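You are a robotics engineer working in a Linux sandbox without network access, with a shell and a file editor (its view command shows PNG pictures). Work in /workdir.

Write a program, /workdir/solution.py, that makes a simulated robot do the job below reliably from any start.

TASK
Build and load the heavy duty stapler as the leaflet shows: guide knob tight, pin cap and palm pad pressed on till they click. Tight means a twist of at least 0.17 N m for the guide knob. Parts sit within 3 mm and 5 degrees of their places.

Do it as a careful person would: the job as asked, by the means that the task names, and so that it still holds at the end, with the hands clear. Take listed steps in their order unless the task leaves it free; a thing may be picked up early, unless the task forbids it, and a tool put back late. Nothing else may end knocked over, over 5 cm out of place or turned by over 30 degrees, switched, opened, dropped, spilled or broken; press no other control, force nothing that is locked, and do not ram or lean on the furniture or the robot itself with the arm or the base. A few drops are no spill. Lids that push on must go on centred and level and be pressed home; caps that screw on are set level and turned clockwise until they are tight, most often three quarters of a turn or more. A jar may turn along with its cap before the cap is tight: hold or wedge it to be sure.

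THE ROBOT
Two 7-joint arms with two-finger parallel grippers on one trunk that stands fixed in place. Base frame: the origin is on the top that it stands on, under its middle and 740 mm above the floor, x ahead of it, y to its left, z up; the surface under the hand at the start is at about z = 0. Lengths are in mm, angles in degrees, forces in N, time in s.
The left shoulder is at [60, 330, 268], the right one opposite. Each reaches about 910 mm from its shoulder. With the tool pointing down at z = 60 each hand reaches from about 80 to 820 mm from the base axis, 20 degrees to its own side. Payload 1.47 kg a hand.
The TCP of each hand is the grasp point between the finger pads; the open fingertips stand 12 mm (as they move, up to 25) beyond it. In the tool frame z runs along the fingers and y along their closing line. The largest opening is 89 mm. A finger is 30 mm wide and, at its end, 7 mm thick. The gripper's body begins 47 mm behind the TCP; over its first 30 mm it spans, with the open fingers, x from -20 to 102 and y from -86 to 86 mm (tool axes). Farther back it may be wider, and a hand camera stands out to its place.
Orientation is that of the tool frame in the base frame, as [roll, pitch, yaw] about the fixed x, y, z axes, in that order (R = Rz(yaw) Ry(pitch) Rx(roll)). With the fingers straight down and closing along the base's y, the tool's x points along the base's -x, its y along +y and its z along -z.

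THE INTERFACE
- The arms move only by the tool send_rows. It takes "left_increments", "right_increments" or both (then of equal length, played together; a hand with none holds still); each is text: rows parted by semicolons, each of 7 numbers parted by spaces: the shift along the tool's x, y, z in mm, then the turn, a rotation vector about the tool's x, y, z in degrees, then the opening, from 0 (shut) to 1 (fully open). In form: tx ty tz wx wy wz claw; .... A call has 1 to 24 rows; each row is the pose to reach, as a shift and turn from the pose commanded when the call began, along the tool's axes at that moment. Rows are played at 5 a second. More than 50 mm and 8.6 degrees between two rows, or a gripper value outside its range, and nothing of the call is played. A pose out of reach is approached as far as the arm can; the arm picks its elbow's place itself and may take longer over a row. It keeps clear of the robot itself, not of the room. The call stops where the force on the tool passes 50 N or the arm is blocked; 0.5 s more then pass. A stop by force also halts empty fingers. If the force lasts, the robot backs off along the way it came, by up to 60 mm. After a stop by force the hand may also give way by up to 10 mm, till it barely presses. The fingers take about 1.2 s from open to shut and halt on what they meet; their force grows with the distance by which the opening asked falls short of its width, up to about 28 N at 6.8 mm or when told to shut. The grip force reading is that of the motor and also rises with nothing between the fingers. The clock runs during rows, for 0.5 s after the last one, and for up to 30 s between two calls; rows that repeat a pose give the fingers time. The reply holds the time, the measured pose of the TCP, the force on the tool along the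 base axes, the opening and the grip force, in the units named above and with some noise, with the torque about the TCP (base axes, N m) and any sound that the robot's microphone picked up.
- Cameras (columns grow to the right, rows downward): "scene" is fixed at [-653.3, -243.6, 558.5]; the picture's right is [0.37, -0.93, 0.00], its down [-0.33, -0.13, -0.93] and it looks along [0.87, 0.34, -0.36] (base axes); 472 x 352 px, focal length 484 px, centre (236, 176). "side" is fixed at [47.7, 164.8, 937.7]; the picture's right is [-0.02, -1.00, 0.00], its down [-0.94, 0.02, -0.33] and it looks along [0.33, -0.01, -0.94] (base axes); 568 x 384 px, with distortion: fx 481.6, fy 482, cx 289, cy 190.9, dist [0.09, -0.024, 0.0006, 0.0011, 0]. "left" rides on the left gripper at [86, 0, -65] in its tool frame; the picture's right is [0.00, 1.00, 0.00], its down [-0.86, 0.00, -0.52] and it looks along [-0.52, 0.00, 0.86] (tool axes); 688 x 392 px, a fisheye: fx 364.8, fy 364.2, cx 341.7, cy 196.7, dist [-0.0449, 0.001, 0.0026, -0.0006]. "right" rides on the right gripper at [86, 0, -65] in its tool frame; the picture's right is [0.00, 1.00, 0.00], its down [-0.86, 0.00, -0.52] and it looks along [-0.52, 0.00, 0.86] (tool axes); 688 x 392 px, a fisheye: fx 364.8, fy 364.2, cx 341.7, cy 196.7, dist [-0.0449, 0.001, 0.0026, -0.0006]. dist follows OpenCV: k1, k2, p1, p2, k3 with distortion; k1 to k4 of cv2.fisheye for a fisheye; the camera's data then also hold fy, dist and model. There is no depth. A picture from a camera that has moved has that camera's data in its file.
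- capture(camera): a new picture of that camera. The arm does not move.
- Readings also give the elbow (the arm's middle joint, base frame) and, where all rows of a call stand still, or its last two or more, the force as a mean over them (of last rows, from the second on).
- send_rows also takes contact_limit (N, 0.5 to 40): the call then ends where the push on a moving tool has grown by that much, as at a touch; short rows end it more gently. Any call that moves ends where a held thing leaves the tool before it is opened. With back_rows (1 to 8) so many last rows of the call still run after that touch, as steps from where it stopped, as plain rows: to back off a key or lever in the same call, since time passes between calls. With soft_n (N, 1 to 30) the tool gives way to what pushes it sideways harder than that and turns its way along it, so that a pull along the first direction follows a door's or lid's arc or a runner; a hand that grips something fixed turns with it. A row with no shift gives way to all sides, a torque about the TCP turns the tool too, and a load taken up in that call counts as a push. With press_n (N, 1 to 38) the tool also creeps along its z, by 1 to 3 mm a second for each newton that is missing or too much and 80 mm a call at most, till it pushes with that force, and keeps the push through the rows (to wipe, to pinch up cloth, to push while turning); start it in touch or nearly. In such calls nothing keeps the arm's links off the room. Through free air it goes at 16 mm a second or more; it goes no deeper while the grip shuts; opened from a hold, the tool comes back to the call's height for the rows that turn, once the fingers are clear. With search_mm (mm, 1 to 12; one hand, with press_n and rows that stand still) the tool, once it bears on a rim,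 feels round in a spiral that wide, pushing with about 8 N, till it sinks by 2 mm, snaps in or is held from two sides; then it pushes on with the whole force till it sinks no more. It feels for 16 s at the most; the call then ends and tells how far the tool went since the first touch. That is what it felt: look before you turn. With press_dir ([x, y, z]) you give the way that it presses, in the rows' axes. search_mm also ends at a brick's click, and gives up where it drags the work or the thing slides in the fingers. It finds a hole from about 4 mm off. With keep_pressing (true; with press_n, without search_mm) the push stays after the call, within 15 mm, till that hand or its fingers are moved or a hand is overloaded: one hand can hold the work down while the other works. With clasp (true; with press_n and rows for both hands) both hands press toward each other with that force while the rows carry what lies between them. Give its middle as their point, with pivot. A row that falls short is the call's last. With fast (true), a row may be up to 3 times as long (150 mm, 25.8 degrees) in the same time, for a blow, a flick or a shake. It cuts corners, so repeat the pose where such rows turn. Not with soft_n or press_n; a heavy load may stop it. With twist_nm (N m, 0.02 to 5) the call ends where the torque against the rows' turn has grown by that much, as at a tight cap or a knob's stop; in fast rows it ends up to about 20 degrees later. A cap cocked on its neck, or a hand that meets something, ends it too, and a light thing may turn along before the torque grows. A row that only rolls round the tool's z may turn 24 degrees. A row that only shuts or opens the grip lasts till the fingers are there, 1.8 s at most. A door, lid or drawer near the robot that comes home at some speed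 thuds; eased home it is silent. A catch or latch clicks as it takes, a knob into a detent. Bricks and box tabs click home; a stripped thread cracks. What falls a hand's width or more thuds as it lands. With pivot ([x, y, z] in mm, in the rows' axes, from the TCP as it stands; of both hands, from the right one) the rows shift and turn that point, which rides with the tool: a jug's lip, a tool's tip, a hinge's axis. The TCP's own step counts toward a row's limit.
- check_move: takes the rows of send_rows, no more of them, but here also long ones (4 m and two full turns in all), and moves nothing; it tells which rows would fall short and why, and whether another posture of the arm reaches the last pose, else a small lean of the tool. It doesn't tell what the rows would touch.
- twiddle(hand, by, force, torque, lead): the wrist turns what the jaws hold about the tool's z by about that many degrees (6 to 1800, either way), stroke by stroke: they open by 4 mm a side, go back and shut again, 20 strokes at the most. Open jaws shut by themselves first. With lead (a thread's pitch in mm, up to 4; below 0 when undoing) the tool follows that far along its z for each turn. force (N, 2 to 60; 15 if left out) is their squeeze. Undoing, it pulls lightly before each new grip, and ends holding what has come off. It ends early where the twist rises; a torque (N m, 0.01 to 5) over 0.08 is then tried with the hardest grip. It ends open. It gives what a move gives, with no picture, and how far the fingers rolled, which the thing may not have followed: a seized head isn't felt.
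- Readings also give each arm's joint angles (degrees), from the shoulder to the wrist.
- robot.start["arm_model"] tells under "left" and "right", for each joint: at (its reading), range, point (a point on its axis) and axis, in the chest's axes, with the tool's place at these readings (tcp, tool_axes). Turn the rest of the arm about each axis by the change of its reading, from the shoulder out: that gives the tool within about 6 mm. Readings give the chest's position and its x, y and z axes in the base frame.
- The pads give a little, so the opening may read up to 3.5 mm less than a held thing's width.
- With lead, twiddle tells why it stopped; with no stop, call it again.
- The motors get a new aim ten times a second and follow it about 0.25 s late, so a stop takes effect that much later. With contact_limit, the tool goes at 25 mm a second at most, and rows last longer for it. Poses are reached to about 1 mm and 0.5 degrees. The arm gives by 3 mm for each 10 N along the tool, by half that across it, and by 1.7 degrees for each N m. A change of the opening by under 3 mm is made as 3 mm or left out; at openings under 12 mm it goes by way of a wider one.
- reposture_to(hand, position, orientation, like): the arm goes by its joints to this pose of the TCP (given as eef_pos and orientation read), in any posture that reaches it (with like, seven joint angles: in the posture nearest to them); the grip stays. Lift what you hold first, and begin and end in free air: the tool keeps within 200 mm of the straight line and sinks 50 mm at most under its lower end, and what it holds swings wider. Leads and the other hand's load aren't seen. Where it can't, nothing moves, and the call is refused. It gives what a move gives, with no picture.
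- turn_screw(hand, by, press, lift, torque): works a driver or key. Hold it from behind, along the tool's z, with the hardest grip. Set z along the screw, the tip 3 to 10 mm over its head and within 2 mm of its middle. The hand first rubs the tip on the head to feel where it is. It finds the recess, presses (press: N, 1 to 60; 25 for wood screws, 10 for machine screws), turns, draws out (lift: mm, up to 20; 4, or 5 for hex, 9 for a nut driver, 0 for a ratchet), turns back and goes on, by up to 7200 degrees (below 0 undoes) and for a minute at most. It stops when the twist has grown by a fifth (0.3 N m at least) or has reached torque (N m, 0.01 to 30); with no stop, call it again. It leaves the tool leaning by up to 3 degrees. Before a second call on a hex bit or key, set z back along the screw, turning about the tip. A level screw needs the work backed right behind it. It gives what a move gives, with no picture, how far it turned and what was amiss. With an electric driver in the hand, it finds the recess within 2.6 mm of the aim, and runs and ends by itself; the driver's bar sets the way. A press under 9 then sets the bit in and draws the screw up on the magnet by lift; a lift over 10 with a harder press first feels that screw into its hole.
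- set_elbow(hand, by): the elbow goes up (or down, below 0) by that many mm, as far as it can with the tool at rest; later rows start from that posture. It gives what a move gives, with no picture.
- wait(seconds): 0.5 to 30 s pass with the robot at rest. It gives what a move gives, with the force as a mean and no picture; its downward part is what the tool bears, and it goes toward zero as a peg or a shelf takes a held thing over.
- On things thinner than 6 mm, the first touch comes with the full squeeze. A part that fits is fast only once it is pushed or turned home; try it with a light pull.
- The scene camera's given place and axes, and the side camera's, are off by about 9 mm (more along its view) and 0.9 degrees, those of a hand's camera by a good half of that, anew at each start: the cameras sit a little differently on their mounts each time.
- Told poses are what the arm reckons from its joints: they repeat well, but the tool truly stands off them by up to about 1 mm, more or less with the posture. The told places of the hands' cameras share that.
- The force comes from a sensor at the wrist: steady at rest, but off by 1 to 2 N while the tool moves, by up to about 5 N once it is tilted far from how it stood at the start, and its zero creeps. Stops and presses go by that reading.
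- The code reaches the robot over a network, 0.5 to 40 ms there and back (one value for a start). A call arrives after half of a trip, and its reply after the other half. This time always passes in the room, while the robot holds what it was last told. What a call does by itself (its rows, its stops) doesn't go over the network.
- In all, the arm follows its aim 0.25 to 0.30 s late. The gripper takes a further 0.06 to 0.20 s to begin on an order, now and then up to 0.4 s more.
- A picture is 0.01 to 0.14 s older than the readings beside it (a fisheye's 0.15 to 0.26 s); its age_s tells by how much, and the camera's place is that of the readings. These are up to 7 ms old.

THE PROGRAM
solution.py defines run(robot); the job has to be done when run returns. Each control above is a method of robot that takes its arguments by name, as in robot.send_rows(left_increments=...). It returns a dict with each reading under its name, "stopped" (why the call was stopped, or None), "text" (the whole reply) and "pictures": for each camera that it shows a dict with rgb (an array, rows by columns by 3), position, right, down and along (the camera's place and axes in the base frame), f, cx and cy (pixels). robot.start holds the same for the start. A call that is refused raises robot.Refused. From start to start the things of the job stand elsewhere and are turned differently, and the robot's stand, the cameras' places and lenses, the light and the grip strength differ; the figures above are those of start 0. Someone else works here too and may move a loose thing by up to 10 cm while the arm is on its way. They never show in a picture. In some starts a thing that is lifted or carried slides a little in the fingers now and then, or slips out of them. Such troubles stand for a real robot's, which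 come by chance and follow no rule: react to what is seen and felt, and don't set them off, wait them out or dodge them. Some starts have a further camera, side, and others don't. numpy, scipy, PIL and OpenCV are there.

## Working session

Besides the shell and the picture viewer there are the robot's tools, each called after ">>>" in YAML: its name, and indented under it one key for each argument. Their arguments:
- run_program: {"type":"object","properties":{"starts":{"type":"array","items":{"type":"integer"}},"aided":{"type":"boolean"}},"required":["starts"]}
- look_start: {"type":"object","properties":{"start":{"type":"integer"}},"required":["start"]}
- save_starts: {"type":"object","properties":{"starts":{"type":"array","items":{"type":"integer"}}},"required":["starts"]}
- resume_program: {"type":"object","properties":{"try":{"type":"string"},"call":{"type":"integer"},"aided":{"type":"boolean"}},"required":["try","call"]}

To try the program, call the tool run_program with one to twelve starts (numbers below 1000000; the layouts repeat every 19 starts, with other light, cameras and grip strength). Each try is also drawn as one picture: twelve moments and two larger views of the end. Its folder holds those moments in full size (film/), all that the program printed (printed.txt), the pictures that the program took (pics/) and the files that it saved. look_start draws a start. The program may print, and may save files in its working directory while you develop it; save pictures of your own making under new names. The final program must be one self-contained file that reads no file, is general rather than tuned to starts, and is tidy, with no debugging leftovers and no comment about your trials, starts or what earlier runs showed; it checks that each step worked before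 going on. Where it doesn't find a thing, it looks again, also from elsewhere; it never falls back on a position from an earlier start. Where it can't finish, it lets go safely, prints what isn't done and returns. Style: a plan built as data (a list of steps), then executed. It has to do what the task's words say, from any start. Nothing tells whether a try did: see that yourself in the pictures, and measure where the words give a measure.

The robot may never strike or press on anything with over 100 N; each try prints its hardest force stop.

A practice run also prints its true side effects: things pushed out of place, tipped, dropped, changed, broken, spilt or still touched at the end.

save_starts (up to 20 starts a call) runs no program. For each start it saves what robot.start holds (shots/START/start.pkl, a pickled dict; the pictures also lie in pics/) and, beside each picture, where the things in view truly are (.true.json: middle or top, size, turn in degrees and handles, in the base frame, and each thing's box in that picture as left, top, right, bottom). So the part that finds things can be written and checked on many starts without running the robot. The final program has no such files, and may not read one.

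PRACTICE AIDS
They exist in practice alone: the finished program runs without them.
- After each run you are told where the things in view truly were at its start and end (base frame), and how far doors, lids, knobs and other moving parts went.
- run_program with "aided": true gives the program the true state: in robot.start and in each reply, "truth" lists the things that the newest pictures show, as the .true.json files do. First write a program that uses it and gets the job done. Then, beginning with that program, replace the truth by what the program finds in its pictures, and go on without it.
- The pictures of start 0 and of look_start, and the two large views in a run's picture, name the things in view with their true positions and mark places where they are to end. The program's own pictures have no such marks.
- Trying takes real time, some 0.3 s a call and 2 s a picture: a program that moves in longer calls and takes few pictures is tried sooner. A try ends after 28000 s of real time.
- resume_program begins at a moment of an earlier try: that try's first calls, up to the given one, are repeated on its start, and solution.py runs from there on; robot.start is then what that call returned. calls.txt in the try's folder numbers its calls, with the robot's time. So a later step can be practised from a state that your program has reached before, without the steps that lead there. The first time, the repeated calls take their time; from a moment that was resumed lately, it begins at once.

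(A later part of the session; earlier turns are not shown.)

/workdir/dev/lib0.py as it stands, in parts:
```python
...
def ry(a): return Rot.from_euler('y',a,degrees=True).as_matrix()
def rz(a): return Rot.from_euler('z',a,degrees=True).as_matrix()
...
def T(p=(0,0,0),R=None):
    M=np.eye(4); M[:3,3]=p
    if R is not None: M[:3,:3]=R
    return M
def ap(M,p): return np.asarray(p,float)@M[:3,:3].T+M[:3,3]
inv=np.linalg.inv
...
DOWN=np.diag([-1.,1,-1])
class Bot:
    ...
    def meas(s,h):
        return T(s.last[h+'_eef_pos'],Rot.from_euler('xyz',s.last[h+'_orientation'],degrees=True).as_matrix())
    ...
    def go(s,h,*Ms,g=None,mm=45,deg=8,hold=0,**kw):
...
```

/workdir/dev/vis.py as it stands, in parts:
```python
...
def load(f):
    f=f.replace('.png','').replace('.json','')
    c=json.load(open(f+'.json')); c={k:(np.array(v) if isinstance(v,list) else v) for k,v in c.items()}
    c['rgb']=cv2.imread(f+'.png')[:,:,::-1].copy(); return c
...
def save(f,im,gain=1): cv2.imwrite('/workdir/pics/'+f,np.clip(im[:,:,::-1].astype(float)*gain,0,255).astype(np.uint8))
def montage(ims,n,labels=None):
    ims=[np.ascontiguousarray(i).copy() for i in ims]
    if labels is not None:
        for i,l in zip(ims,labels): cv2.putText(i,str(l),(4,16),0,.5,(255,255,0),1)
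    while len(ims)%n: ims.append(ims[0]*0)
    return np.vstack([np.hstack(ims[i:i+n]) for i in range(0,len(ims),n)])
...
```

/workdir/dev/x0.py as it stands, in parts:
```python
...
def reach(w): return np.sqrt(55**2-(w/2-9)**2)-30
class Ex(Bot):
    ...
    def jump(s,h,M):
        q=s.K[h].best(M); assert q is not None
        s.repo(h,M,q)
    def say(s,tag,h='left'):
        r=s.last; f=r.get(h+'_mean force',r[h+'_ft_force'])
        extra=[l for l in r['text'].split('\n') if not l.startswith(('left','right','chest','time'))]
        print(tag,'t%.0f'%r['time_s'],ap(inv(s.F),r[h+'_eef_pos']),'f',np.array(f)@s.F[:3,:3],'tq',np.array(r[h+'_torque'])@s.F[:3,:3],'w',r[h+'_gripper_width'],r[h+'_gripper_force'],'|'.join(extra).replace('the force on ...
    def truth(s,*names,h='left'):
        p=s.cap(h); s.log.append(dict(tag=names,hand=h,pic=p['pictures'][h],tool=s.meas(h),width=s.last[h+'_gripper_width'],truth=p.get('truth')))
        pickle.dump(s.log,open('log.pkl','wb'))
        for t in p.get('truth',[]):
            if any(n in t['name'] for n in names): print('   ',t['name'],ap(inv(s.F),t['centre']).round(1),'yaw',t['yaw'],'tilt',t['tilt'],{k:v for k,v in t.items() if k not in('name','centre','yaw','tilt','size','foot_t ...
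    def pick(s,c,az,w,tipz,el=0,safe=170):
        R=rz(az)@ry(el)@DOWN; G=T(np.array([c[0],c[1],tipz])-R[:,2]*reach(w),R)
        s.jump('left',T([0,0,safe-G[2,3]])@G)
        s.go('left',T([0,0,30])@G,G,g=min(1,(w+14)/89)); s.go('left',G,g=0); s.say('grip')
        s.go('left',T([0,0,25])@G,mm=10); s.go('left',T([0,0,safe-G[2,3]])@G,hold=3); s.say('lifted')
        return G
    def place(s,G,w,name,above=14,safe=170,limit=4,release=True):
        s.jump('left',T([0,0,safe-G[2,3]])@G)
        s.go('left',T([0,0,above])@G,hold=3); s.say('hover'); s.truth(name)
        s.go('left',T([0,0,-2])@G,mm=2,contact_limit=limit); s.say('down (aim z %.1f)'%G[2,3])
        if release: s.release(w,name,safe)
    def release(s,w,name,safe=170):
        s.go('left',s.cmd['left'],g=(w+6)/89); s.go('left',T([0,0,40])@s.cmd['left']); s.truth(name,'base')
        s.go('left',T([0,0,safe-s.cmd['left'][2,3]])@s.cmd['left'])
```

>>> resume_program:
  try: "009_start5"
  call: 46
  aided: true

```text
start 5: the program ran to its end; ended at 371 s after 90 calls; force stops 0; side effects: none; picture: runs/010_start5/film.png
truly, at the start (base frame, mm): stapler base middle [349.0, 133.0, 42.0], turned -140.0 degrees; anvil middle [457.0, 515.0, 5.0], turned -110.0 degrees; paper guide middle [557.0, 270.0, 23.0], turned -135.0 degrees; return spring middle [530.0, 318.0, 26.0], turned -67.0 degrees; staple magazine middle [243.0, 51.0, 30.0], turned -135.0 degrees; copper staple strip middle [503.0, 383.0, 18.0], turned 124.0 degrees; copper staple strip middle [482.0, 320.0, 18.0], turned -135.0 degrees; sprung pusher middle [445.0, 283.0, 19.0], turned -135.0 degrees; stapler lever middle [196.0, 9.0, 48.0], turned -135.0 degrees; hinge pin middle [383.0, 333.0, 24.0],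 turned -45.0 degrees; guide knob middle [467.0, 180.0, 20.0], turned -135.0 degrees; pin cap middle [424.0, 222.0, 16.0], turned -135.0 degrees; palm pad middle [377.0, 243.0, 16.0], turned 109.0 degrees; stapler leaflet middle [507.0, -84.0, 133.0], turned -132.0 degrees; small parts board middle [460.0, 297.0, 13.0], turned -135.0 degrees; long parts board middle [223.0, 32.0, 13.0], turned -135.0 degrees
truly, at the end (base frame, mm): stapler base middle [349.0, 133.0, 42.0], turned -140.0 degrees; anvil middle [269.0, 228.0, 23.0], turned -140.0 degrees; paper guide middle [297.0, 193.0, 23.0], turned -141.0 degrees; return spring middle [316.0, 172.0, 36.0], turned -72.0 degrees; staple magazine middle [348.0, 133.0, 64.0], turned -140.0 degrees; copper staple strip middle [314.0, 173.0, 67.0], turned 40.0 degrees; copper staple strip middle [284.0, 207.0, 67.0], turned -139.0 degrees; sprung pusher middle [354.0, 126.0, 72.0], turned -140.0 degrees; stapler lever middle [348.0, 136.0, 89.0], turned -140.0 degrees; hinge pin middle [383.0, 333.0, 24.0], turned -45.0 degrees; guide knob middle [298.0, 193.0, 36.0], turned 90.0 degrees; pin cap middle [424.0, 222.0, 16.0], turned -135.0 degrees; palm pad middle [377.0, 243.0, 16.0], turned 109.0 degrees; long parts board middle [223.0, 32.0, 13.0], turned -135.0 degrees; small parts board middle [460.0, 297.0, 13.0], turned -135.0 degrees; stapler leaflet middle [507.0, -84.0, 133.0], turned -132.0 degrees
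  44.7 ] f [ 0.46 -0.19  0.12] tq [0.02 0.07 0.01] w 12.7 28.2 
lifted t310 [-221.71  -57.94  169.7 ] f [ 0.49 -0.11  0.06] tq [-0.03  0.06  0.02] w 12.7 27.4 
hover t313 [ -0.02 -98.81 122.  ] f [ 0.1  -0.06 -0.43] tq [0.02 0.07 0.01] w 12.7 27.5 
    copper staple strip [-278.7  -92.5   18. ] yaw 124.0 tilt 0 {}
    copper staple strip [  0.1 -97.9  95. ] yaw -140.0 tilt 0 {}
down (aim z 95.9) t317 [ -0.04 -98.52  93.6 ] f [-0.05 -0.22  0.  ] tq [0.04 0.   0.01] w 12.7 28.0 
    stapler base [ 0.  0. 42.] yaw -140.0 tilt 0 {}
    copper staple strip [-278.7  -92.5   18. ] yaw 124.0 tilt 0 {}
    copper staple strip [  0.1 -97.9  67. ] yaw -140.0 tilt 0 {}
grip t325 [-278.22  -92.77   45.1 ] f [ 0.39  0.03 -0.05] tq [0.02 0.07 0.01] w 12.7 27.8 
lifted t328 [-278.8   -92.68  170.  ] f [ 0.21 -0.05  0.11] tq [-0.    0.03  0.01] w 12.7 27.8 
hover t331 [ -0.19 -52.19 121.9 ] f [-0.11 -0.12 -0.44] tq [ 0.05 -0.    0.01] w 12.7 28.1 
    copper staple strip [ -0.4 -51.9  95. ] yaw 40.0 tilt 0 {}
    copper staple strip [  0.1 -97.9  67. ] yaw -140.0 tilt 0 {}
down (aim z 95.9) t335 [ -0.11 -52.25  94.  ] f [ 0.04 -0.42 -0.2 ] tq [0.07 0.02 0.01] w 12.7 27.3 
    stapler base [ 0.  0. 42.] yaw -140.0 tilt 0 {}
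    copper staple strip [ -0.4 -51.9  67. ] yaw 40.0 tilt 0 {}
    copper staple strip [  0.1 -97.9  67. ] yaw -140.0 tilt 0 {}
grip t343 [-168.4   -73.43   45.  ] f [ 0.33 -0.21  0.31] tq [0.04 0.05 0.01] w 12.7 28.2 
lifted t346 [-167.99  -73.26  170.6 ] f [ 0.63 -0.36  0.1 ] tq [0.06 0.09 0.  ] w 12.7 27.9 
hover t348 [ -0.4  -13.24 121.6 ] f [ 0.21 -0.01 -0.2 ] tq [0.04 0.05 0.01] w 12.7 27.7 
    sprung pusher [ 0.   7.8 95. ] yaw -140.0 tilt 0 {}
down (aim z 95.4) t351 [ -0.63 -12.26 104.  ] f [-0.37 -0.6   1.2 ] tq [0.11 0.01 0.02] w 12.7 27.9 stopped in row 11 (left hand): TOUCH
    stapler base [ 0.  0. 42.] yaw -140.0 tilt 0 {}
    sprung pusher [-0.1  9.2 72. ] yaw -140.0 tilt 8 {}
grip t358 [197.    -3.56  71.3 ] f [ 0.18 -0.46  0.51] tq [0.   0.05 0.01] w 32.8 28.1 
lifted t361 [196.6   -3.88 199.8 ] f [ 0.11 -0.46 -2.32] tq [0.06 0.03 0.01] w 32.8 28.1 
hover t364 [ -0.29  -2.37 148.8 ] f [ 0.16  0.19 -3.05] tq [0.01 0.04 0.01] w 32.8 27.9 
    stapler lever [  0.1  -1.4 125. ] yaw -140.0 tilt 0 {}
down (aim z 112.5) t368 [ -0.2   -2.57 116.8 ] f [ 0.18 -0.41 -2.6 ] tq [0.08 0.03 0.01] w 32.8 28.0 stopped in row 18 (left hand): TOUCH
    stapler base [ 0.  0. 42.] yaw -140.0 tilt 0 {}
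    stapler lever [-1.2 -2.9 89. ] yaw -140.0 tilt 0 {}
```

```bash
cd /workdir && head -26 runs/010_start5/printed.txt | cut -c1-200; python3 -c "
import sys; sys.path.insert(0,'dev')
from vis import *
import pickle
L=pickle.load(open('runs/010_start5/log.pkl','rb'))
print([l['tag'] for l in L])
save('m.png',montage([L[i]['pic']['rgb'] for i in (4,6,10,11,12,13)],2))"
```

```text
regrip t257 [ -0.01 -77.01  60.  ] f [-0.02  1.09  0.82] tq [ 0.06 -0.   -0.02] w 24.7 27.8 
turn t258 [ -0.01 -77.01  60.  ] f [0.09 0.88 0.5 ] tq [0.01 0.03 0.03] w 24.7 27.7 
turn t260 [ -0.01 -77.01  59.9 ] f [0.18 0.02 0.48] tq [0.05 0.01 0.02] w 24.7 28.2 
turn t261 [ -0.01 -77.01  59.9 ] f [ 0.31 -0.13  0.53] tq [ 0.02 -0.03  0.02] w 24.7 27.5 
turn t262 [ -0.01 -77.01  59.9 ] f [ 0.17 -0.06  0.25] tq [0.01 0.01 0.02] w 24.7 28.0 
turn t264 [ -0.07 -77.09  59.8 ] f [0.41 0.22 0.37] tq [-0.03  0.03  0.02] w 24.7 28.2 
    stapler base [ 0.  0. 42.] yaw -140.0 tilt 0 {}
    guide knob [  0.5 -78.7  36. ] yaw 90.0 tilt 0 {}
    stapler base [ 0.  0. 42.] yaw -140.0 tilt 0 {}
    guide knob [  0.5 -78.7  36. ] yaw 90.0 tilt 0 {}
grip t272 [-257.55  -25.66   54.7 ] f [-0.01  0.61  0.17] tq [-0.06 -0.01  0.01] w 17.7 27.8 
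lifted t275 [-257.77  -25.46  170.  ] f [ 0.56 -0.38  0.38] tq [0.04 0.05 0.  ] w 17.7 28.3 
hover t279 [ -0.2  -50.48  85.2 ] f [ 0.4   0.43 -0.33] tq [-0.01  0.07  0.  ] w 17.7 27.8 
    return spring [  0.2 -51.1  58. ] yaw -73.0 tilt 0 {}
down (aim z 65.0) t282 [ -0.79 -50.25  63.6 ] f [ 2.28 -0.87  0.  ] tq [-0.04  0.01  0.01] w 17.7 28.1 
    stapler base [ 0.  0. 42.] yaw -140.0 tilt 0 {}
    return spring [  0.2 -51.1  36. ] yaw -72.0 tilt 0 {}
grip t289 [133.99  -5.38  44.  ] f [-0.14 -0.06  0.31] tq [0.11 0.01 0.02] w 22.1 28.1 
lifted t292 [134.02  -5.81 169.9 ] f [ 0.25 -0.56 -1.55] tq [0.09 0.03 0.01] w 22.1 28.0 
hover t295 [  0.45  -0.24 116.1 ] f [ 0.23  0.11 -2.49] tq [0.08 0.01 0.01] w 22.1 27.6 
    staple magazine [  1.4   0.1 102. ] yaw -140.0 tilt 0 {}
down (aim z 80.0) t299 [ 0.1  -0.35 78.  ] f [ 0.23 -0.19 -1.7 ] tq [0.05 0.08 0.01] w 22.1 28.2 
    stapler base [ 0.  0. 42.] yaw -140.0 tilt 0 {}
    staple magazine [ 0.  0. 64.] yaw -140.0 tilt 0 {}
grip t308 [-222.23  -57.77   44.7 ] f [ 0.46 -0.19  0.12] tq [0.02 0.07 0.01] w 12.7 28.2 
lifted t310 [-221.71  -57.94  169.7 ] f [ 0.49 -0.11  0.06] tq [-0.03  0.06  0.02] w 12.7 27.4 
[('knob', 'base'), ('knob', 'base'), ('spring',), ('spring', 'base'), ('magaz',), ('magaz', 'base'), ('strip',), ('strip', 'base'), ('strip',), ('strip', 'base'), ('pusher',), ('pusher', 'base'), ('lever',), ('lever', 'base')]
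```

View /workdir/pics/m.png

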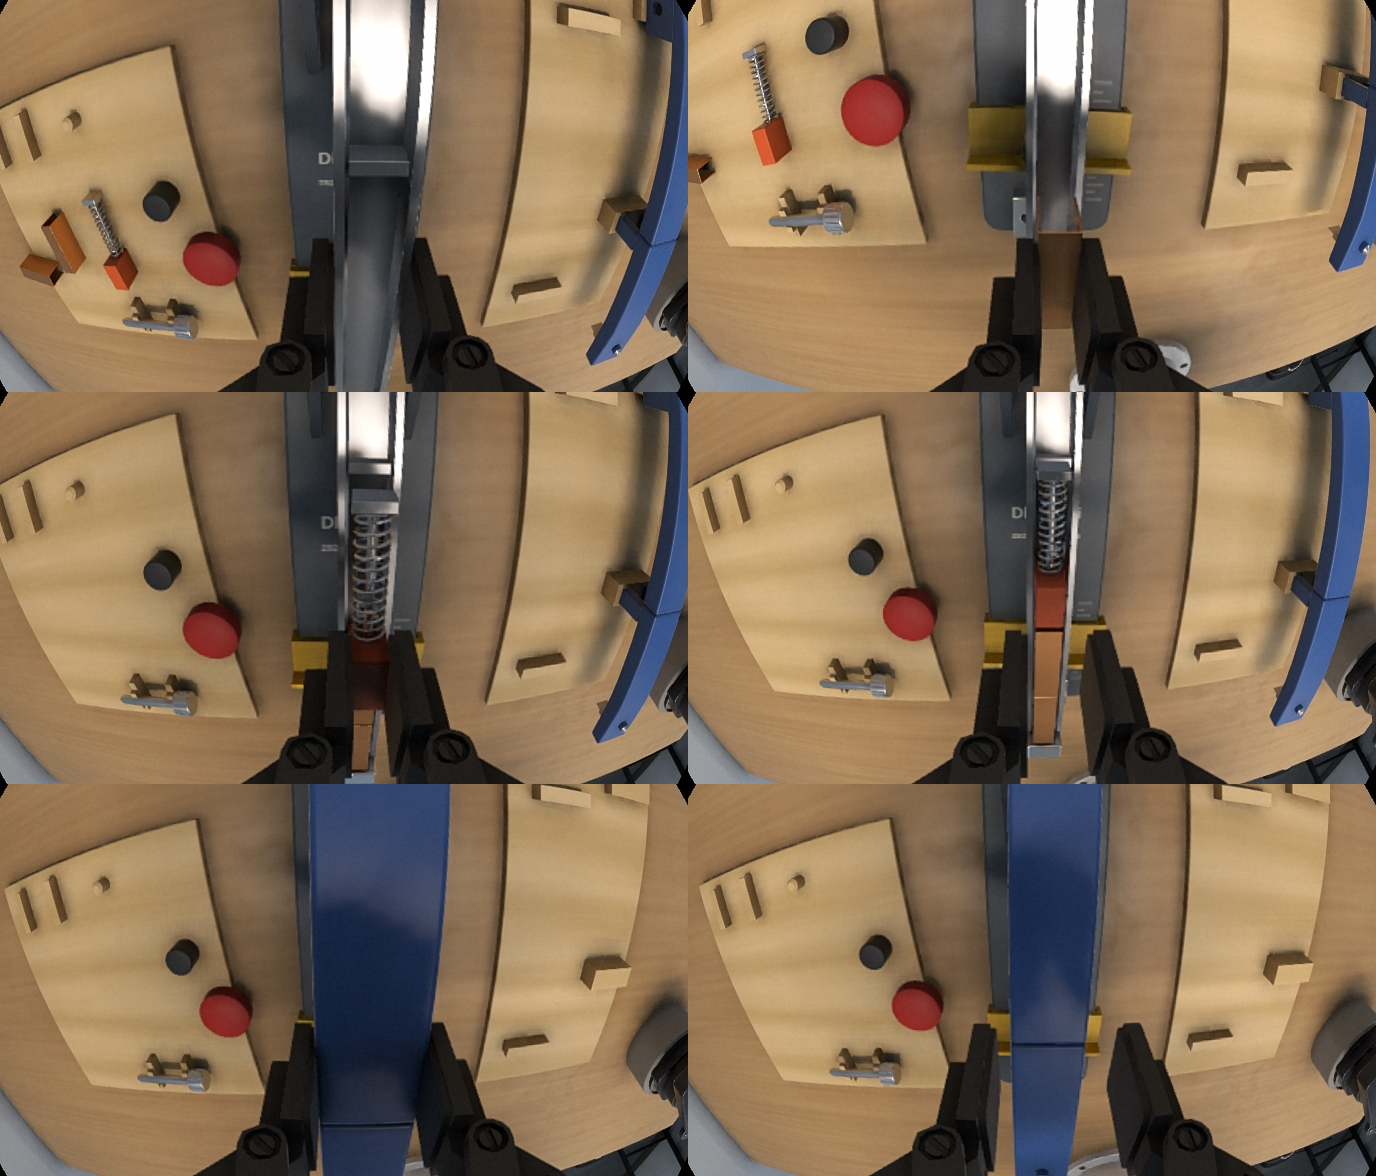

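```bash
cd /workdir && cat > dev/x4.py <<'EOF'
def run(robot):
    b=Ex(robot); B=b.F=T([349,133,0],rz(-140))
    print(b.last['left_joint angles'],b.last['left_orientation'])
    G=B@T([0,-78,60],rz(0)@DOWN)
    for s in range(4):
        b.go('left',G,g=.42,hold=2)
        b.go('left',b.cmd['left'],g=0); b.go('left',b.cmd['left'],hold=3); b.say('regrip'); o=[]
        for k in range(24):
            b.go('left',b.cmd['left']@T(R=rz(6)),hold=2); o.append(b.last['left_torque'][2])
            if abs(b.last['left_torque'][2])>.3: break
        print(o)
        b.truth('knob','base')
        if abs(o[-1])>.2: break
        b.go('left',b.cmd['left'],g=.42)
    b.go('left',b.cmd['left'],g=.42); b.last=robot.wait(seconds=3); b.truth('knob','base')
    b.go('left',b.cmd['left'],g=0); o=[]
    for k in range(24):
        b.go('left',b.cmd['left']@T(R=rz(2)),hold=2); o.append(b.last['left_torque'][2])
        if abs(b.last['left_torque'][2])>.35: break
    print(o); b.truth('knob','base')
EOF
cat dev/lib0.py dev/x0.py dev/x4.py > solution.py
```

```text
(no output)
```

>>> resume_program:
  try: "009_start5"
  call: 46
  aided: true

```text
start 5: the program ran to its end; ended at 420 s after 145 calls; force stops 0; side effects: none; picture: runs/011_start5/film.png
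truly, at the start (base frame, mm): stapler base middle [349.0, 133.0, 42.0], turned -140.0 degrees; anvil middle [457.0, 515.0, 5.0], turned -110.0 degrees; paper guide middle [557.0, 270.0, 23.0], turned -135.0 degrees; return spring middle [530.0, 318.0, 26.0], turned -67.0 degrees; staple magazine middle [243.0, 51.0, 30.0], turned -135.0 degrees; copper staple strip middle [503.0, 383.0, 18.0], turned 124.0 degrees; copper staple strip middle [482.0, 320.0, 18.0], turned -135.0 degrees; sprung pusher middle [445.0, 283.0, 19.0], turned -135.0 degrees; stapler lever middle [196.0, 9.0, 48.0], turned -135.0 degrees; hinge pin middle [383.0, 333.0, 24.0], turned -45.0 degrees; guide knob middle [467.0, 180.0, 20.0], turned -135.0 degrees; pin cap middle [424.0, 222.0, 16.0], turned -135.0 degrees; palm pad middle [377.0, 243.0, 16.0], turned 109.0 degrees; stapler leaflet middle [507.0, -84.0, 133.0], turned -132.0 degrees; small parts board middle [460.0, 297.0, 13.0], turned -135.0 degrees; long parts board middle [223.0, 32.0, 13.0], turned -135.0 degrees
truly, at the end (base frame, mm): stapler base middle [338.0, 123.0, 42.0], turned -134.0 degrees; anvil middle [249.0, 208.0, 23.0], turned -133.0 degrees; paper guide middle [281.0, 177.0, 23.0], turned -135.0 degrees; return spring middle [530.0, 318.0, 26.0], turned -67.0 degrees; staple magazine middle [243.0, 51.0, 30.0], turned -135.0 degrees; copper staple strip middle [503.0, 383.0, 18.0], turned 124.0 degrees; copper staple strip middle [482.0, 320.0, 18.0], turned -135.0 degrees; sprung pusher middle [445.0, 283.0, 19.0], turned -135.0 degrees; stapler lever middle [196.0, 9.0, 48.0], turned -135.0 degrees; hinge pin middle [383.0, 333.0, 24.0], turned -45.0 degrees; guide knob middle [282.0, 177.0,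 35.0], turned -59.0 degrees; pin cap middle [424.0, 222.0, 16.0], turned -135.0 degrees; palm pad middle [377.0, 243.0, 16.0], turned 109.0 degrees; long parts board middle [223.0, 32.0, 13.0], turned -135.0 degrees; small parts board middle [460.0, 297.0, 13.0], turned -135.0 degrees; stapler leaflet middle [507.0, -84.0, 133.0], turned -132.0 degrees
[60.5, -19.3, -34.2, 165.3, -21.6, 34.5, -174.3] [179.1, -1.9, 139.6]
regrip t259 [  0.72 -77.23  60.3 ] f [2.04 0.24 1.11] tq [ 0.06  0.08 -0.01] w 24.7 27.9 
[-0.03, 0.0, 0.02, 0.03, 0.01, 0.04, 0.03, 0.0, 0.04, -0.02, 0.01, 0.0, 0.02, 0.04, 0.05, 0.02, 0.05, 0.05, 0.01, 0.04, 0.01, 0.0, 0.04, 0.04]
    stapler base [14.7  2.  47. ] yaw -134.0 tilt 2 {}
    guide knob [ 22.9 -75.4  43. ] yaw 88.0 tilt 2 {}
regrip t286 [ 24.98 -72.13  71.9 ] f [ 0.3  -0.75  3.41] tq [0.05 0.01 0.  ] w 0.0 22.9 
[0.0, 0.02, 0.02, 0.01, 0.0, 0.02, 0.02, 0.01, 0.0, -0.01, 0.02, 0.01, 0.0, 0.0, 0.0, 0.01, 0.02, 0.02, 0.01, 0.0, 0.01, 0.01, 0.02, 0.01]
    stapler base [14.9  0.6 42. ] yaw -134.0 tilt 0 {}
    guide knob [ 23.  -76.8  35. ] yaw 15.0 tilt 0 {}
regrip t322 [ 24.9  -72.07  71.5 ] f [-0.22  1.48  2.07] tq [0.03 0.09 0.02] w 0.0 22.5 
[0.01, 0.01, 0.01, 0.0, 0.01, 0.02, 0.03, 0.0, 0.0, 0.0, 0.0, 0.0, 0.01, 0.0, 0.01, 0.02, 0.01, 0.02, 0.01, 0.0, 0.0, 0.01, 0.01, 0.01]
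    stapler base [14.9  0.6 42. ] yaw -134.0 tilt 0 {}
    guide knob [ 23.  -76.8  35. ] yaw -39.0 tilt 0 {}
regrip t358 [ 24.66 -71.73  71.6 ] f [-0.83  1.55  2.44] tq [0.06 0.01 0.02] w 0.0 22.7 
[0.01, 0.02, 0.0, -0.01, 0.0, 0.01, 0.01, 0.0, 0.0, 0.0, 0.01, 0.01, 0.0, 0.0, 0.0, 0.0, 0.01, 0.0, 0.0, 0.01, 0.02, 0.01, 0.01, 0.01]
    stapler base [14.9  0.6 42. ] yaw -134.0 tilt 0 {}
    guide knob [ 23.  -76.8  35. ] yaw -65.0 tilt 0 {}
    stapler base [14.9  0.6 42. ] yaw -134.0 tilt 0 {}
    guide knob [ 23.  -76.8  35. ] yaw -68.0 tilt 0 {}
[0.0, 0.0, 0.0, 0.0, -0.01, 0.0, 0.01, 0.01, 0.01, 0.01, 0.01, 0.0, 0.0, 0.01, 0.0, 0.01, 0.0, 0.0, 0.0, 0.0, 0.0, -0.01, 0.0, 0.0]
    stapler base [14.9  0.6 42. ] yaw -134.0 tilt 0 {}
    guide knob [ 23.  -76.8  35. ] yaw -59.0 tilt 0 {}
```

```bash
cd /workdir && python3 -c "
import pickle
s=pickle.load(open('shots/5/start.pkl','rb'))
for h in ('left','right'):
  for k,v in s['arm_model'][h].items(): print(h,k,v)
"
cat > dev/x4.py <<'EOF'
def roll(b,deg,step=24,**kw):
    n=int(np.ceil(abs(deg)/step))
    b.last=b.r.send_rows(left_increments=';'.join('0 0 0 0 0 %.2f %.3f'%(deg*k/n,b.grip['left']) for k in range(1,n+1)),**kw)
    b.cmd['left']=b.meas('left') if b.last['stopped'] else b.cmd['left']@T(R=rz(deg))
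def run(robot):
    b=Ex(robot); B=b.F=T([349,133,0],rz(-140))
    print(b.last['left_joint angles'],b.last['left_orientation'])
    for s in range(12):
        roll(b,b.last['left_joint angles'][6]+140,step=23,twist_nm=.1); b.say('turn'); print(b.last['left_joint angles'])
        if b.last['stopped']: break
        b.truth('knob')
        b.go('left',b.cmd['left'],g=.4); roll(b,b.last['left_joint angles'][6]-140,step=23)
        b.go('left',b.cmd['left'],g=0)
    b.truth('knob','base'); o=[]
    for k in range(24):
        b.go('left',b.cmd['left']@T(R=rz(2)),hold=2); o.append(b.last['left_torque'][2])
        if abs(b.last['left_torque'][2])>.35: break
    print(o); b.truth('knob','base')
EOF
cat dev/lib0.py dev/x0.py dev/x4.py > solution.py
```

```text
left at [-48.52, -34.45, 24.89, 125.53, 13.77, 86.51, 151.64]
left range [[-175.0, 175.0], [-116.0, 118.0], [-175.0, 175.0], [-3.0, 181.0], [-175.0, 175.0], [-95.0, 178.0], [-175.0, 175.0]]
left point [[60.0, 330.0, 0.0], [60.0, 330.0, 0.0], [-49.8, 205.8, 241.7], [-7.2, 220.6, 268.6], [306.2, 369.4, 322.6], [306.2, 369.4, 322.6], [373.0, 405.7, 225.5]]
left axis [[0.0, 0.0, -1.0], [-0.7492, 0.6623, 0.0], [0.3747, 0.4238, -0.8246], [-0.4498, 0.8608, 0.2381], [-0.8775, -0.4755, 0.0617], [-0.4764, 0.8792, 0.0005], [0.0009, -0.0001, 1.0]]
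left slides [False, False, False, False, False, False, False]
left tcp [372.8, 405.7, 75.7]
left tool_axes [[-1.0, -0.0016, 0.0009], [-0.0016, 1.0, 0.0001], [-0.0009, 0.0001, -1.0]]
right at [30.2, 10.21, 11.15, 83.28, -1.98, 86.71, -138.69]
right range [[-175.0, 175.0], [-116.0, 118.0], [-175.0, 175.0], [-3.0, 181.0], [-175.0, 175.0], [-95.0, 178.0], [-175.0, 175.0]]
right point [[60.0, -330.0, 0.0], [60.0, -330.0, 0.0], [104.9, -303.9, 288.4], [143.6, -269.6, 279.3], [405.6, -43.0, 336.9], [405.6, -43.0, 336.9], [462.7, 7.1, 239.9]]
right axis [[0.0, 0.0, 1.0], [-0.503, 0.8643, 0.0], [0.1532, 0.0891, 0.9842], [-0.6581, 0.7522, 0.0343], [0.7501, 0.6588, -0.0575], [-0.6599, 0.7513, -0.0002], [0.0, -0.0003, -1.0]]
right slides [False, False, False, False, False, False, False]
right tcp [462.7, 7.1, 90.1]
right tool_axes [[-1.0, 0.0003, 0.0], [0.0003, 1.0, -0.0003], [0.0, -0.0003, -1.0]]
```

>>> resume_program:
  try: "008_start5"
  call: 36
  aided: true

```text
start 5: the program ran to its end; ended at 150 s after 67 calls; force stops 0; side effects: hd knob is still touched; picture: runs/012_start5/film.png
truly, at the start (base frame, mm): stapler base middle [349.0, 133.0, 42.0], turned -140.0 degrees; anvil middle [457.0, 515.0, 5.0], turned -110.0 degrees; paper guide middle [557.0, 270.0, 23.0], turned -135.0 degrees; return spring middle [530.0, 318.0, 26.0], turned -67.0 degrees; staple magazine middle [243.0, 51.0, 30.0], turned -135.0 degrees; copper staple strip middle [503.0, 383.0, 18.0], turned 124.0 degrees; copper staple strip middle [482.0, 320.0, 18.0], turned -135.0 degrees; sprung pusher middle [445.0, 283.0, 19.0], turned -135.0 degrees; stapler lever middle [196.0, 9.0, 48.0], turned -135.0 degrees; hinge pin middle [383.0, 333.0, 24.0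], turned -45.0 degrees; guide knob middle [467.0, 180.0, 20.0], turned -135.0 degrees; pin cap middle [424.0, 222.0, 16.0], turned -135.0 degrees; palm pad middle [377.0, 243.0, 16.0], turned 109.0 degrees; stapler leaflet middle [507.0, -84.0, 133.0], turned -132.0 degrees; small parts board middle [460.0, 297.0, 13.0], turned -135.0 degrees; long parts board middle [223.0, 32.0, 13.0], turned -135.0 degrees
truly, at the end (base frame, mm): stapler base middle [349.0, 133.0, 42.0], turned -140.0 degrees; anvil middle [269.0, 228.0, 23.0], turned -140.0 degrees; paper guide middle [298.0, 193.0, 23.0], turned -139.0 degrees; return spring middle [530.0, 318.0, 26.0], turned -67.0 degrees; staple magazine middle [243.0, 51.0, 30.0], turned -135.0 degrees; copper staple strip middle [503.0, 383.0, 18.0], turned 124.0 degrees; copper staple strip middle [482.0, 320.0, 18.0], turned -135.0 degrees; sprung pusher middle [445.0, 283.0, 19.0], turned -135.0 degrees; stapler lever middle [196.0, 9.0, 48.0], turned -135.0 degrees; hinge pin middle [383.0, 333.0, 24.0], turned -45.0 degrees; guide knob middle [298.0, 192.0, 35.0], turned -161.0 degrees; pin cap middle [424.0, 222.0, 16.0], turned -135.0 degrees; palm pad middle [377.0, 243.0, 16.0], turned 109.0 degrees; long parts board middle [223.0, 32.0, 13.0], turned -135.0 degrees; small parts board middle [460.0, 297.0, 13.0], turned -135.0 degrees; stapler leaflet middle [507.0, -84.0, 133.0], turned -132.0 degrees
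[28.2, -18.8, 2.0, 167.4, 1.1, 31.5, 69.5] [-179.9, -0.1, 40.3]
turn t50 [  0.4 -78.4  62.5] f [-1.14  0.04 -3.  ] tq [ 0.05 -0.04  0.  ] w 24.7 27.8 
[61.7, -22.2, -37.3, 166.6, -24.4, 33.8, -122.7]
    guide knob [  1.1 -78.   40. ] yaw 10.0 tilt 0 {}
turn t58 [  0.6  -78.31  62.2 ] f [2.86 0.6  0.3 ] tq [0.03 0.03 0.03] w 24.7 27.7 
[62.0, -22.2, -37.7, 166.7, -24.7, 33.7, -117.8]
    guide knob [  1.1 -78.   40. ] yaw 112.0 tilt 0 {}
turn t67 [  0.53 -78.25  62.3 ] f [ 3.26  0.92 -0.1 ] tq [0.03 0.01 0.03] w 24.7 27.8 
[60.7, -21.9, -36.2, 166.7, -23.4, 33.6, -117.6]
    guide knob [  1.1 -78.   39. ] yaw -145.0 tilt 0 {}
turn t76 [  0.59 -78.17  62.  ] f [3.16 0.35 0.  ] tq [-0.02  0.04 -0.01] w 24.7 28.0 
[61.8, -22.0, -37.3, 166.6, -24.4, 33.8, -117.1]
    guide knob [  1.1 -78.   38. ] yaw -43.0 tilt 0 {}
turn t86 [  0.45 -78.18  61.9 ] f [-0.6   1.94 -3.2 ] tq [-0.03  0.01 -0.02] w 24.7 27.8 
[61.0, -21.7, -36.4, 166.6, -23.6, 33.8, -117.2]
    guide knob [  1.1 -78.   38. ] yaw 61.0 tilt 0 {}
turn t96 [  0.76 -78.44  62.1 ] f [3.81 2.68 0.1 ] tq [ 0.   -0.01  0.03] w 24.7 28.1 
[60.6, -21.8, -36.0, 166.7, -23.3, 33.6, -117.7]
    guide knob [  1.1 -78.   37. ] yaw 163.0 tilt 0 {}
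turn t105 [  0.53 -78.25  62.  ] f [-0.37  1.74 -2.9 ] tq [0.04 0.03 0.  ] w 24.7 27.8 
[61.0, -22.0, -36.5, 166.8, -24.2, 33.5, -117.0]
    guide knob [  1.1 -78.   36. ] yaw -96.0 tilt 0 {}
turn t115 [  0.45 -78.18  61.9 ] f [-0.23  0.97 -0.2 ] tq [-0.04  0.   -0.02] w 24.4 28.1 
[60.8, -21.9, -36.4, 166.8, -23.8, 33.4, -117.0]
    guide knob [  1.1 -78.   35. ] yaw 8.0 tilt 0 {}
turn t123 [  0.21 -78.63  62.6 ] f [-0.57 -2.39  0.9 ] tq [ 0.   -0.03 -0.12] w 24.4 27.9 stopped in row 9 (left hand): the torque grew by the amount asked; the commanded pose is now the measured one
[41.7, -19.1, -13.9, 167.3, -8.6, 31.7, -20.9]
    stapler base [ 0.  0. 42.] yaw -140.0 tilt 0 {}
    guide knob [  1.1 -78.   35. ] yaw -137.0 tilt 0 {}
[0.01, 0.21, 0.18, 0.16, 0.14, 0.24, 0.19, 0.23, 0.21, 0.32, 0.24, 0.25, 0.27, 0.31, 0.26, 0.24, 0.17, 0.25, 0.21, 0.33, 0.28, 0.25, 0.32, 0.29]
    stapler base [ 0.  0. 42.] yaw -140.0 tilt 0 {}
    guide knob [  1.1 -78.   35. ] yaw -161.0 tilt 0 {}
```

```bash
cd /workdir
grep -n reposture runs/010_start5/calls.txt | tail -5
cat > dev/x5.py <<'EOF'
def run(robot):
    b=Ex(robot); B=b.F=T([349,133,0],rz(-140)); S=lambda *v:T(B[:3,:3]@np.array(v,float))
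    P=T([445,283,18.5],rz(-135)); G=b.pick(ap(P,[0,-20,0]),-225,13,20)
    G=B@T([0,7,67.5])@inv(P)@G
    b.jump('left',S(0,4,70)@G); b.go('left',S(0,4,26)@G); b.go('left',S(0,4,14)@G,contact_limit=3); b.say('low')
    b.go('left',S(0,-4,14)@G,mm=.7,contact_limit=2); b.say('slid'); b.truth('strip','pusher','maga')
    b.go('left',S(0,1.2,0)@b.cmd['left']); b.go('left',S(0,0,-18)@b.cmd['left'],mm=2,contact_limit=4); b.say('down')
    b.release(13,'pusher')
    P=T([196,9,48],rz(-135)); G=b.pick(ap(P,[0,0,0]),-225,33,47,safe=200)
    b.place(B@T([0,-2.5,87])@inv(P)@G,33,'lever',above=38,safe=200,limit=8)
    b.truth('strip','pusher','maga')
    P=T([383,333,24],rz(-135)); G=b.pick(ap(P,[38,0,0]),-135,19,15,safe=200)
    G=B@T([1.6,118,68])@inv(P)@G
    b.jump('left',S(66,0,100)@G); b.go('left',S(66,0,0)@G,hold=3); b.truth('hinge')
    b.go('left',S(-2,0,0)@G,mm=2,contact_limit=4); b.say('in'); b.truth('hinge','base','lever','maga')
EOF
cat dev/lib0.py dev/x0.py dev/x5.py > solution.py
```

```text
103:103 329.9 s reposture_to
111:111 339.3 s reposture_to
116:116 346.9 s reposture_to
124:124 355.6 s reposture_to
129:129 362.7 s reposture_to
```

>>> resume_program:
  try: "010_start5"
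  call: 110
  aided: true

```text
start 5: the program ran to its end; ended at 388 s after 40 calls; force stops 0; side effects: hd pin is still touched; picture: runs/013_start5/film.png
truly, at the start (base frame, mm): stapler base middle [349.0, 133.0, 42.0], turned -140.0 degrees; anvil middle [457.0, 515.0, 5.0], turned -110.0 degrees; paper guide middle [557.0, 270.0, 23.0], turned -135.0 degrees; return spring middle [530.0, 318.0, 26.0], turned -67.0 degrees; staple magazine middle [243.0, 51.0, 30.0], turned -135.0 degrees; copper staple strip middle [503.0, 383.0, 18.0], turned 124.0 degrees; copper staple strip middle [482.0, 320.0, 18.0], turned -135.0 degrees; sprung pusher middle [445.0, 283.0, 19.0], turned -135.0 degrees; stapler lever middle [196.0, 9.0, 48.0], turned -135.0 degrees; hinge pin middle [383.0, 333.0, 24.0], turned -45.0 degrees; guide knob middle [467.0, 180.0, 20.0], turned -135.0 degrees; pin cap middle [424.0, 222.0, 16.0], turned -135.0 degrees; palm pad middle [377.0, 243.0, 16.0], turned 109.0 degrees; stapler leaflet middle [507.0, -84.0, 133.0], turned -132.0 degrees; small parts board middle [460.0, 297.0, 13.0], turned -135.0 degrees; long parts board middle [223.0, 32.0, 13.0], turned -135.0 degrees
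truly, at the end (base frame, mm): stapler base middle [349.0, 133.0, 42.0], turned -140.0 degrees; anvil middle [269.0, 228.0, 23.0], turned -140.0 degrees; paper guide middle [297.0, 193.0, 23.0], turned -141.0 degrees; return spring middle [315.0, 173.0, 36.0], turned -71.0 degrees; staple magazine middle [348.0, 134.0, 64.0], turned -140.0 degrees; copper staple strip middle [314.0, 175.0, 67.0], turned 40.0 degrees; copper staple strip middle [285.0, 209.0, 67.0], turned -140.0 degrees; sprung pusher middle [352.0, 129.0, 67.0], turned -140.0 degrees; stapler lever middle [348.0, 135.0, 89.0], turned -140.0 degrees; hinge pin middle [390.0, 13.0, 68.0], turned -50.0 degrees; guide knob middle [298.0, 193.0, 36.0], turned 90.0 degrees; pin cap middle [424.0, 222.0, 16.0], turned -135.0 degrees; palm pad middle [377.0, 243.0, 16.0], turned 109.0 degrees; stapler leaflet middle [507.0, -84.0, 133.0], turned -132.0 degrees; long parts board middle [223.0, 32.0, 13.0], turned -135.0 degrees; small parts board middle [460.0, 297.0, 13.0], turned -135.0 degrees
grip t339 [-167.9   -72.68   44.4 ] f [ 0.15 -0.23  0.14] tq [0.04 0.02 0.01] w 12.7 27.9 
lifted t342 [-168.37  -72.94  169.9 ] f [ 0.53 -0.51  0.32] tq [0.06 0.08 0.  ] w 12.7 28.0 
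low t345 [ -0.34  -9.12 108.  ] f [ 0.45 -0.24 -0.2 ] tq [0.04 0.07 0.01] w 12.7 27.8 
slid t348 [ -0.62 -16.45 108.4 ] f [0.   0.78 0.  ] tq [ 0.1  -0.02  0.01] w 12.7 28.0 
    staple magazine [ 0.1 -1.4 64. ] yaw -140.0 tilt 0 {}
    copper staple strip [ -0.2 -54.7  67. ] yaw 40.0 tilt 0 {}
    copper staple strip [  0.2 -99.4  67. ] yaw -140.0 tilt 0 {}
    sprung pusher [ 0.4  3.6 83. ] yaw -140.0 tilt 0 {}
down t351 [ -0.59 -15.17  93.2 ] f [ 0.02 -0.28  0.6 ] tq [0.1  0.02 0.02] w 12.7 27.8 stopped in row 9 (left hand): TOUCH
    stapler base [ 0.  0. 42.] yaw -140.0 tilt 0 {}
    sprung pusher [ 0.3  5.  67. ] yaw -140.0 tilt 0 {}
grip t358 [196.82  -3.15  70.9 ] f [-0.09 -0.77  0.61] tq [ 0.16 -0.    0.03] w 32.8 28.1 
lifted t361 [196.71  -3.45 199.9 ] f [ 0.17 -0.62 -2.24] tq [0.07 0.04 0.01] w 32.8 27.5 
hover t364 [ -0.29  -2.37 148.6 ] f [-0.1   0.23 -2.97] tq [ 0.02 -0.01  0.01] w 32.8 27.7 
    stapler lever [  0.1  -1.4 126. ] yaw -140.0 tilt 0 {}
down (aim z 110.5) t369 [ -0.33  -3.51 112.5 ] f [ 0.14  0.01 -2.5 ] tq [0.03 0.02 0.01] w 32.8 28.0 stopped in row 20 (left hand): TOUCH
    stapler base [ 0.  0. 42.] yaw -140.0 tilt 0 {}
    stapler lever [-0.5 -2.2 89. ] yaw -140.0 tilt 0 {}
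    staple magazine [ 0.1 -1.4 64. ] yaw -140.0 tilt 0 {}
    copper staple strip [ -0.2 -54.7  67. ] yaw 40.0 tilt 0 {}
    copper staple strip [  0.2 -99.4  67. ] yaw -140.0 tilt 0 {}
    sprung pusher [ 0.3  5.  67. ] yaw -140.0 tilt 0 {}
grip t377 [-116.55 -128.17   39.9 ] f [ 0.67 -0.45  0.64] tq [0.07 0.11 0.01] w 17.7 27.9 
lifted t380 [-116.64 -127.96  200.2 ] f [ 0.36 -0.39  0.26] tq [0.03 0.04 0.  ] w 17.7 27.5 
    hinge pin [ 67.7 118.1  68. ] yaw -49.0 tilt 90 {}
in t388 [ 83.8  117.92  83.8 ] f [ 0.55 -0.59 -0.1 ] tq [ 0.01 -0.06  0.04] w 17.7 28.4 stopped in row 14 (left hand): TOUCH
    stapler base [ 0.  0. 42.] yaw -140.0 tilt 0 {}
    staple magazine [ 0.1 -1.4 64. ] yaw -140.0 tilt 0 {}
    stapler lever [-0.5 -2.2 89. ] yaw -140.0 tilt 0 {}
    hinge pin [ 45.7 118.3  68. ] yaw -50.0 tilt 90 {}
```

```bash
cd /workdir && tail -2 runs/013_start5/calls.txt; cat > dev/x6.py <<'EOF'
def run(robot):
    b=Ex(robot); B=b.F=T([349,133,0],rz(-140)); S=lambda *v:T(B[:3,:3]@np.array(v,float))
    for k in range(5):
        b.go('left',S(-1,0,0)@b.cmd['left'],hold=3); b.say('step')
        if abs(np.array(b.last['left_mean force'])).max()>10: break
    b.truth('hinge','base','lever','maga')
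    for k in range(4):
        b.go('left',S(-46,0,0)@b.cmd['left'],mm=2,contact_limit=4); b.say('in')
        if ap(inv(B),b.last['left_eef_pos'])[0]<40: break
    b.truth('hinge','base','lever','maga')
EOF
cat dev/lib0.py dev/x0.py dev/x6.py > solution.py
```

```text
149 388.1 s send_rows
150 388.1 s capture
```

>>> resume_program:
  try: "013_start5"
  call: 149
  aided: true

```text
start 5: the program ran to its end; ended at 403 s after 10 calls; force stops 0; side effects: hd pin is still touched; picture: runs/014_start5/film.png
truly, at the start (base frame, mm): stapler base middle [349.0, 133.0, 42.0], turned -140.0 degrees; anvil middle [457.0, 515.0, 5.0], turned -110.0 degrees; paper guide middle [557.0, 270.0, 23.0], turned -135.0 degrees; return spring middle [530.0, 318.0, 26.0], turned -67.0 degrees; staple magazine middle [243.0, 51.0, 30.0], turned -135.0 degrees; copper staple strip middle [503.0, 383.0, 18.0], turned 124.0 degrees; copper staple strip middle [482.0, 320.0, 18.0], turned -135.0 degrees; sprung pusher middle [445.0, 283.0, 19.0], turned -135.0 degrees; stapler lever middle [196.0, 9.0, 48.0], turned -135.0 degrees; hinge pin middle [383.0, 333.0, 24.0], turned -45.0 degrees; guide knob middle [467.0, 180.0, 20.0], turned -135.0 degrees; pin cap middle [424.0, 222.0, 16.0], turned -135.0 degrees; palm pad middle [377.0, 243.0, 16.0], turned 109.0 degrees; stapler leaflet middle [507.0, -84.0, 133.0], turned -132.0 degrees; small parts board middle [460.0, 297.0, 13.0], turned -135.0 degrees; long parts board middle [223.0, 32.0, 13.0], turned -135.0 degrees
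truly, at the end (base frame, mm): stapler base middle [350.0, 134.0, 42.0], turned -139.0 degrees; anvil middle [269.0, 227.0, 23.0], turned -139.0 degrees; paper guide middle [298.0, 193.0, 23.0], turned -140.0 degrees; return spring middle [317.0, 173.0, 36.0], turned -70.0 degrees; staple magazine middle [351.0, 134.0, 64.0], turned -139.0 degrees; copper staple strip middle [316.0, 174.0, 67.0], turned 41.0 degrees; copper staple strip middle [286.0, 208.0, 67.0], turned -139.0 degrees; sprung pusher middle [355.0, 129.0, 67.0], turned -139.0 degrees; stapler lever middle [350.0, 136.0, 89.0], turned -139.0 degrees; hinge pin middle [427.0, 44.0, 68.0], turned -52.0 degrees; guide knob middle [299.0, 193.0, 36.0], turned 91.0 degrees; pin cap middle [424.0, 222.0, 16.0], turned -135.0 degrees; palm pad middle [377.0, 243.0, 16.0], turned 109.0 degrees; stapler leaflet middle [507.0, -84.0, 133.0], turned -132.0 degrees; long parts board middle [223.0, 32.0, 13.0], turned -135.0 degrees; small parts board middle [460.0, 297.0, 13.0], turned -135.0 degrees
step t389 [ 83.8  117.92  83.5 ] f [ 2.27 -0.98  0.35] tq [ 0.02 -0.04  0.06] w 17.7 28.1 
step t391 [ 83.74 117.84  83.5 ] f [ 3.88 -1.46  0.62] tq [0.01 0.   0.09] w 17.7 27.8 
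step t392 [ 83.74 117.84  83.5 ] f [ 5.45 -1.9   0.87] tq [-0.01 -0.03  0.11] w 17.7 28.3 
step t394 [ 83.66 117.91  83.5 ] f [ 6.98 -2.29  1.12] tq [-0.02 -0.04  0.13] w 17.7 27.8 
step t395 [ 83.55 117.61  83.7 ] f [ 8.69 -1.25  0.9 ] tq [ 0.04 -0.06  0.05] w 17.7 28.0 
    stapler base [ 0.  0. 42.] yaw -140.0 tilt 0 {}
    staple magazine [ 0.1 -1.4 64. ] yaw -140.0 tilt 0 {}
    stapler lever [-0.5 -2.2 89. ] yaw -140.0 tilt 0 {}
    hinge pin [ 45.7 118.3  68. ] yaw -50.0 tilt 90 {}
in t396 [ 80.27 117.75  83.8 ] f [ 0.29 -0.12  0.  ] tq [0.02 0.05 0.01] w 17.7 27.8 stopped in row 4 (left hand): TOUCH
in t397 [ 76.98 118.03  83.3 ] f [ 0.15 -0.13 -0.1 ] tq [0.03 0.02 0.  ] w 17.7 28.1 stopped in row 4 (left hand): TOUCH
in t403 [ 35.8  118.12  84.2 ] f [ 1.22 -0.11  0.1 ] tq [0.01 0.06 0.03] w 17.7 28.1 stopped in row 23 (left hand): TOUCH
    stapler base [-1.4 -0.1 42. ] yaw -139.0 tilt 0 {}
    staple magazine [-2.2  0.5 64. ] yaw -139.0 tilt 0 {}
    stapler lever [-2.7 -1.7 89. ] yaw -139.0 tilt 0 {}
    hinge pin [ -2.5 118.3  68. ] yaw -52.0 tilt 90 {}
```

```bash
cd /workdir && tail -2 runs/014_start5/calls.txt; cat > dev/x7.py <<'EOF'
def run(robot):
    b=Ex(robot); B=b.F=T([350,134,0],rz(-139.1)); S=lambda *v:T(B[:3,:3]@np.array(v,float))
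    b.release(18,'hinge',safe=200)
    P=T([424,222,16],rz(-135)); R=rz(-135)@ry(50)@DOWN
    G=T(np.array([424,222,10+15.7*np.sin(np.radians(50))-1])-R[:,2]*reach(20)+rz(-135)@np.array([10,0,0]),R)
    b.jump('left',T([0,0,150])@G); print(b.last['left_joint angles'])
    b.go('left',T([0,0,30])@G,g=.4); b.go('left',G,mm=4,contact_limit=4); b.say('at'); b.go('left',G,g=0); b.say('grip')
    b.go('left',T([0,0,150])@G); b.truth('cap','hinge')
    H=B@T([-31.7,118,68],ry(-90)); G=H@inv(P)@G
    Rr=B@T([37+15.7,118,68-10+24],rz(180)@DOWN)
    b.jump('right',S(15,0,100)@Rr); print(b.last['right_joint angles']); b.go('right',S(15,0,100)@Rr,g=0); b.go('right',S(15,0,0)@Rr); b.go('right',S(-4,0,0)@Rr,mm=1,contact_limit=3); b.say('back','right')
    b.jump('left',S(-20,0,80)@G); print(b.last['left_joint angles']); b.go('left',S(-20,0,0)@G,hold=3); b.truth('cap','hinge','base')
    b.go('left',S(2,0,0)@G,mm=1,contact_limit=3); b.say('touch'); b.truth('cap','hinge','base'); b.truth('cap',h='right')
EOF
cat dev/lib0.py dev/x0.py dev/x7.py > solution.py
```

```text
158 402.6 s send_rows
159 402.6 s capture
```

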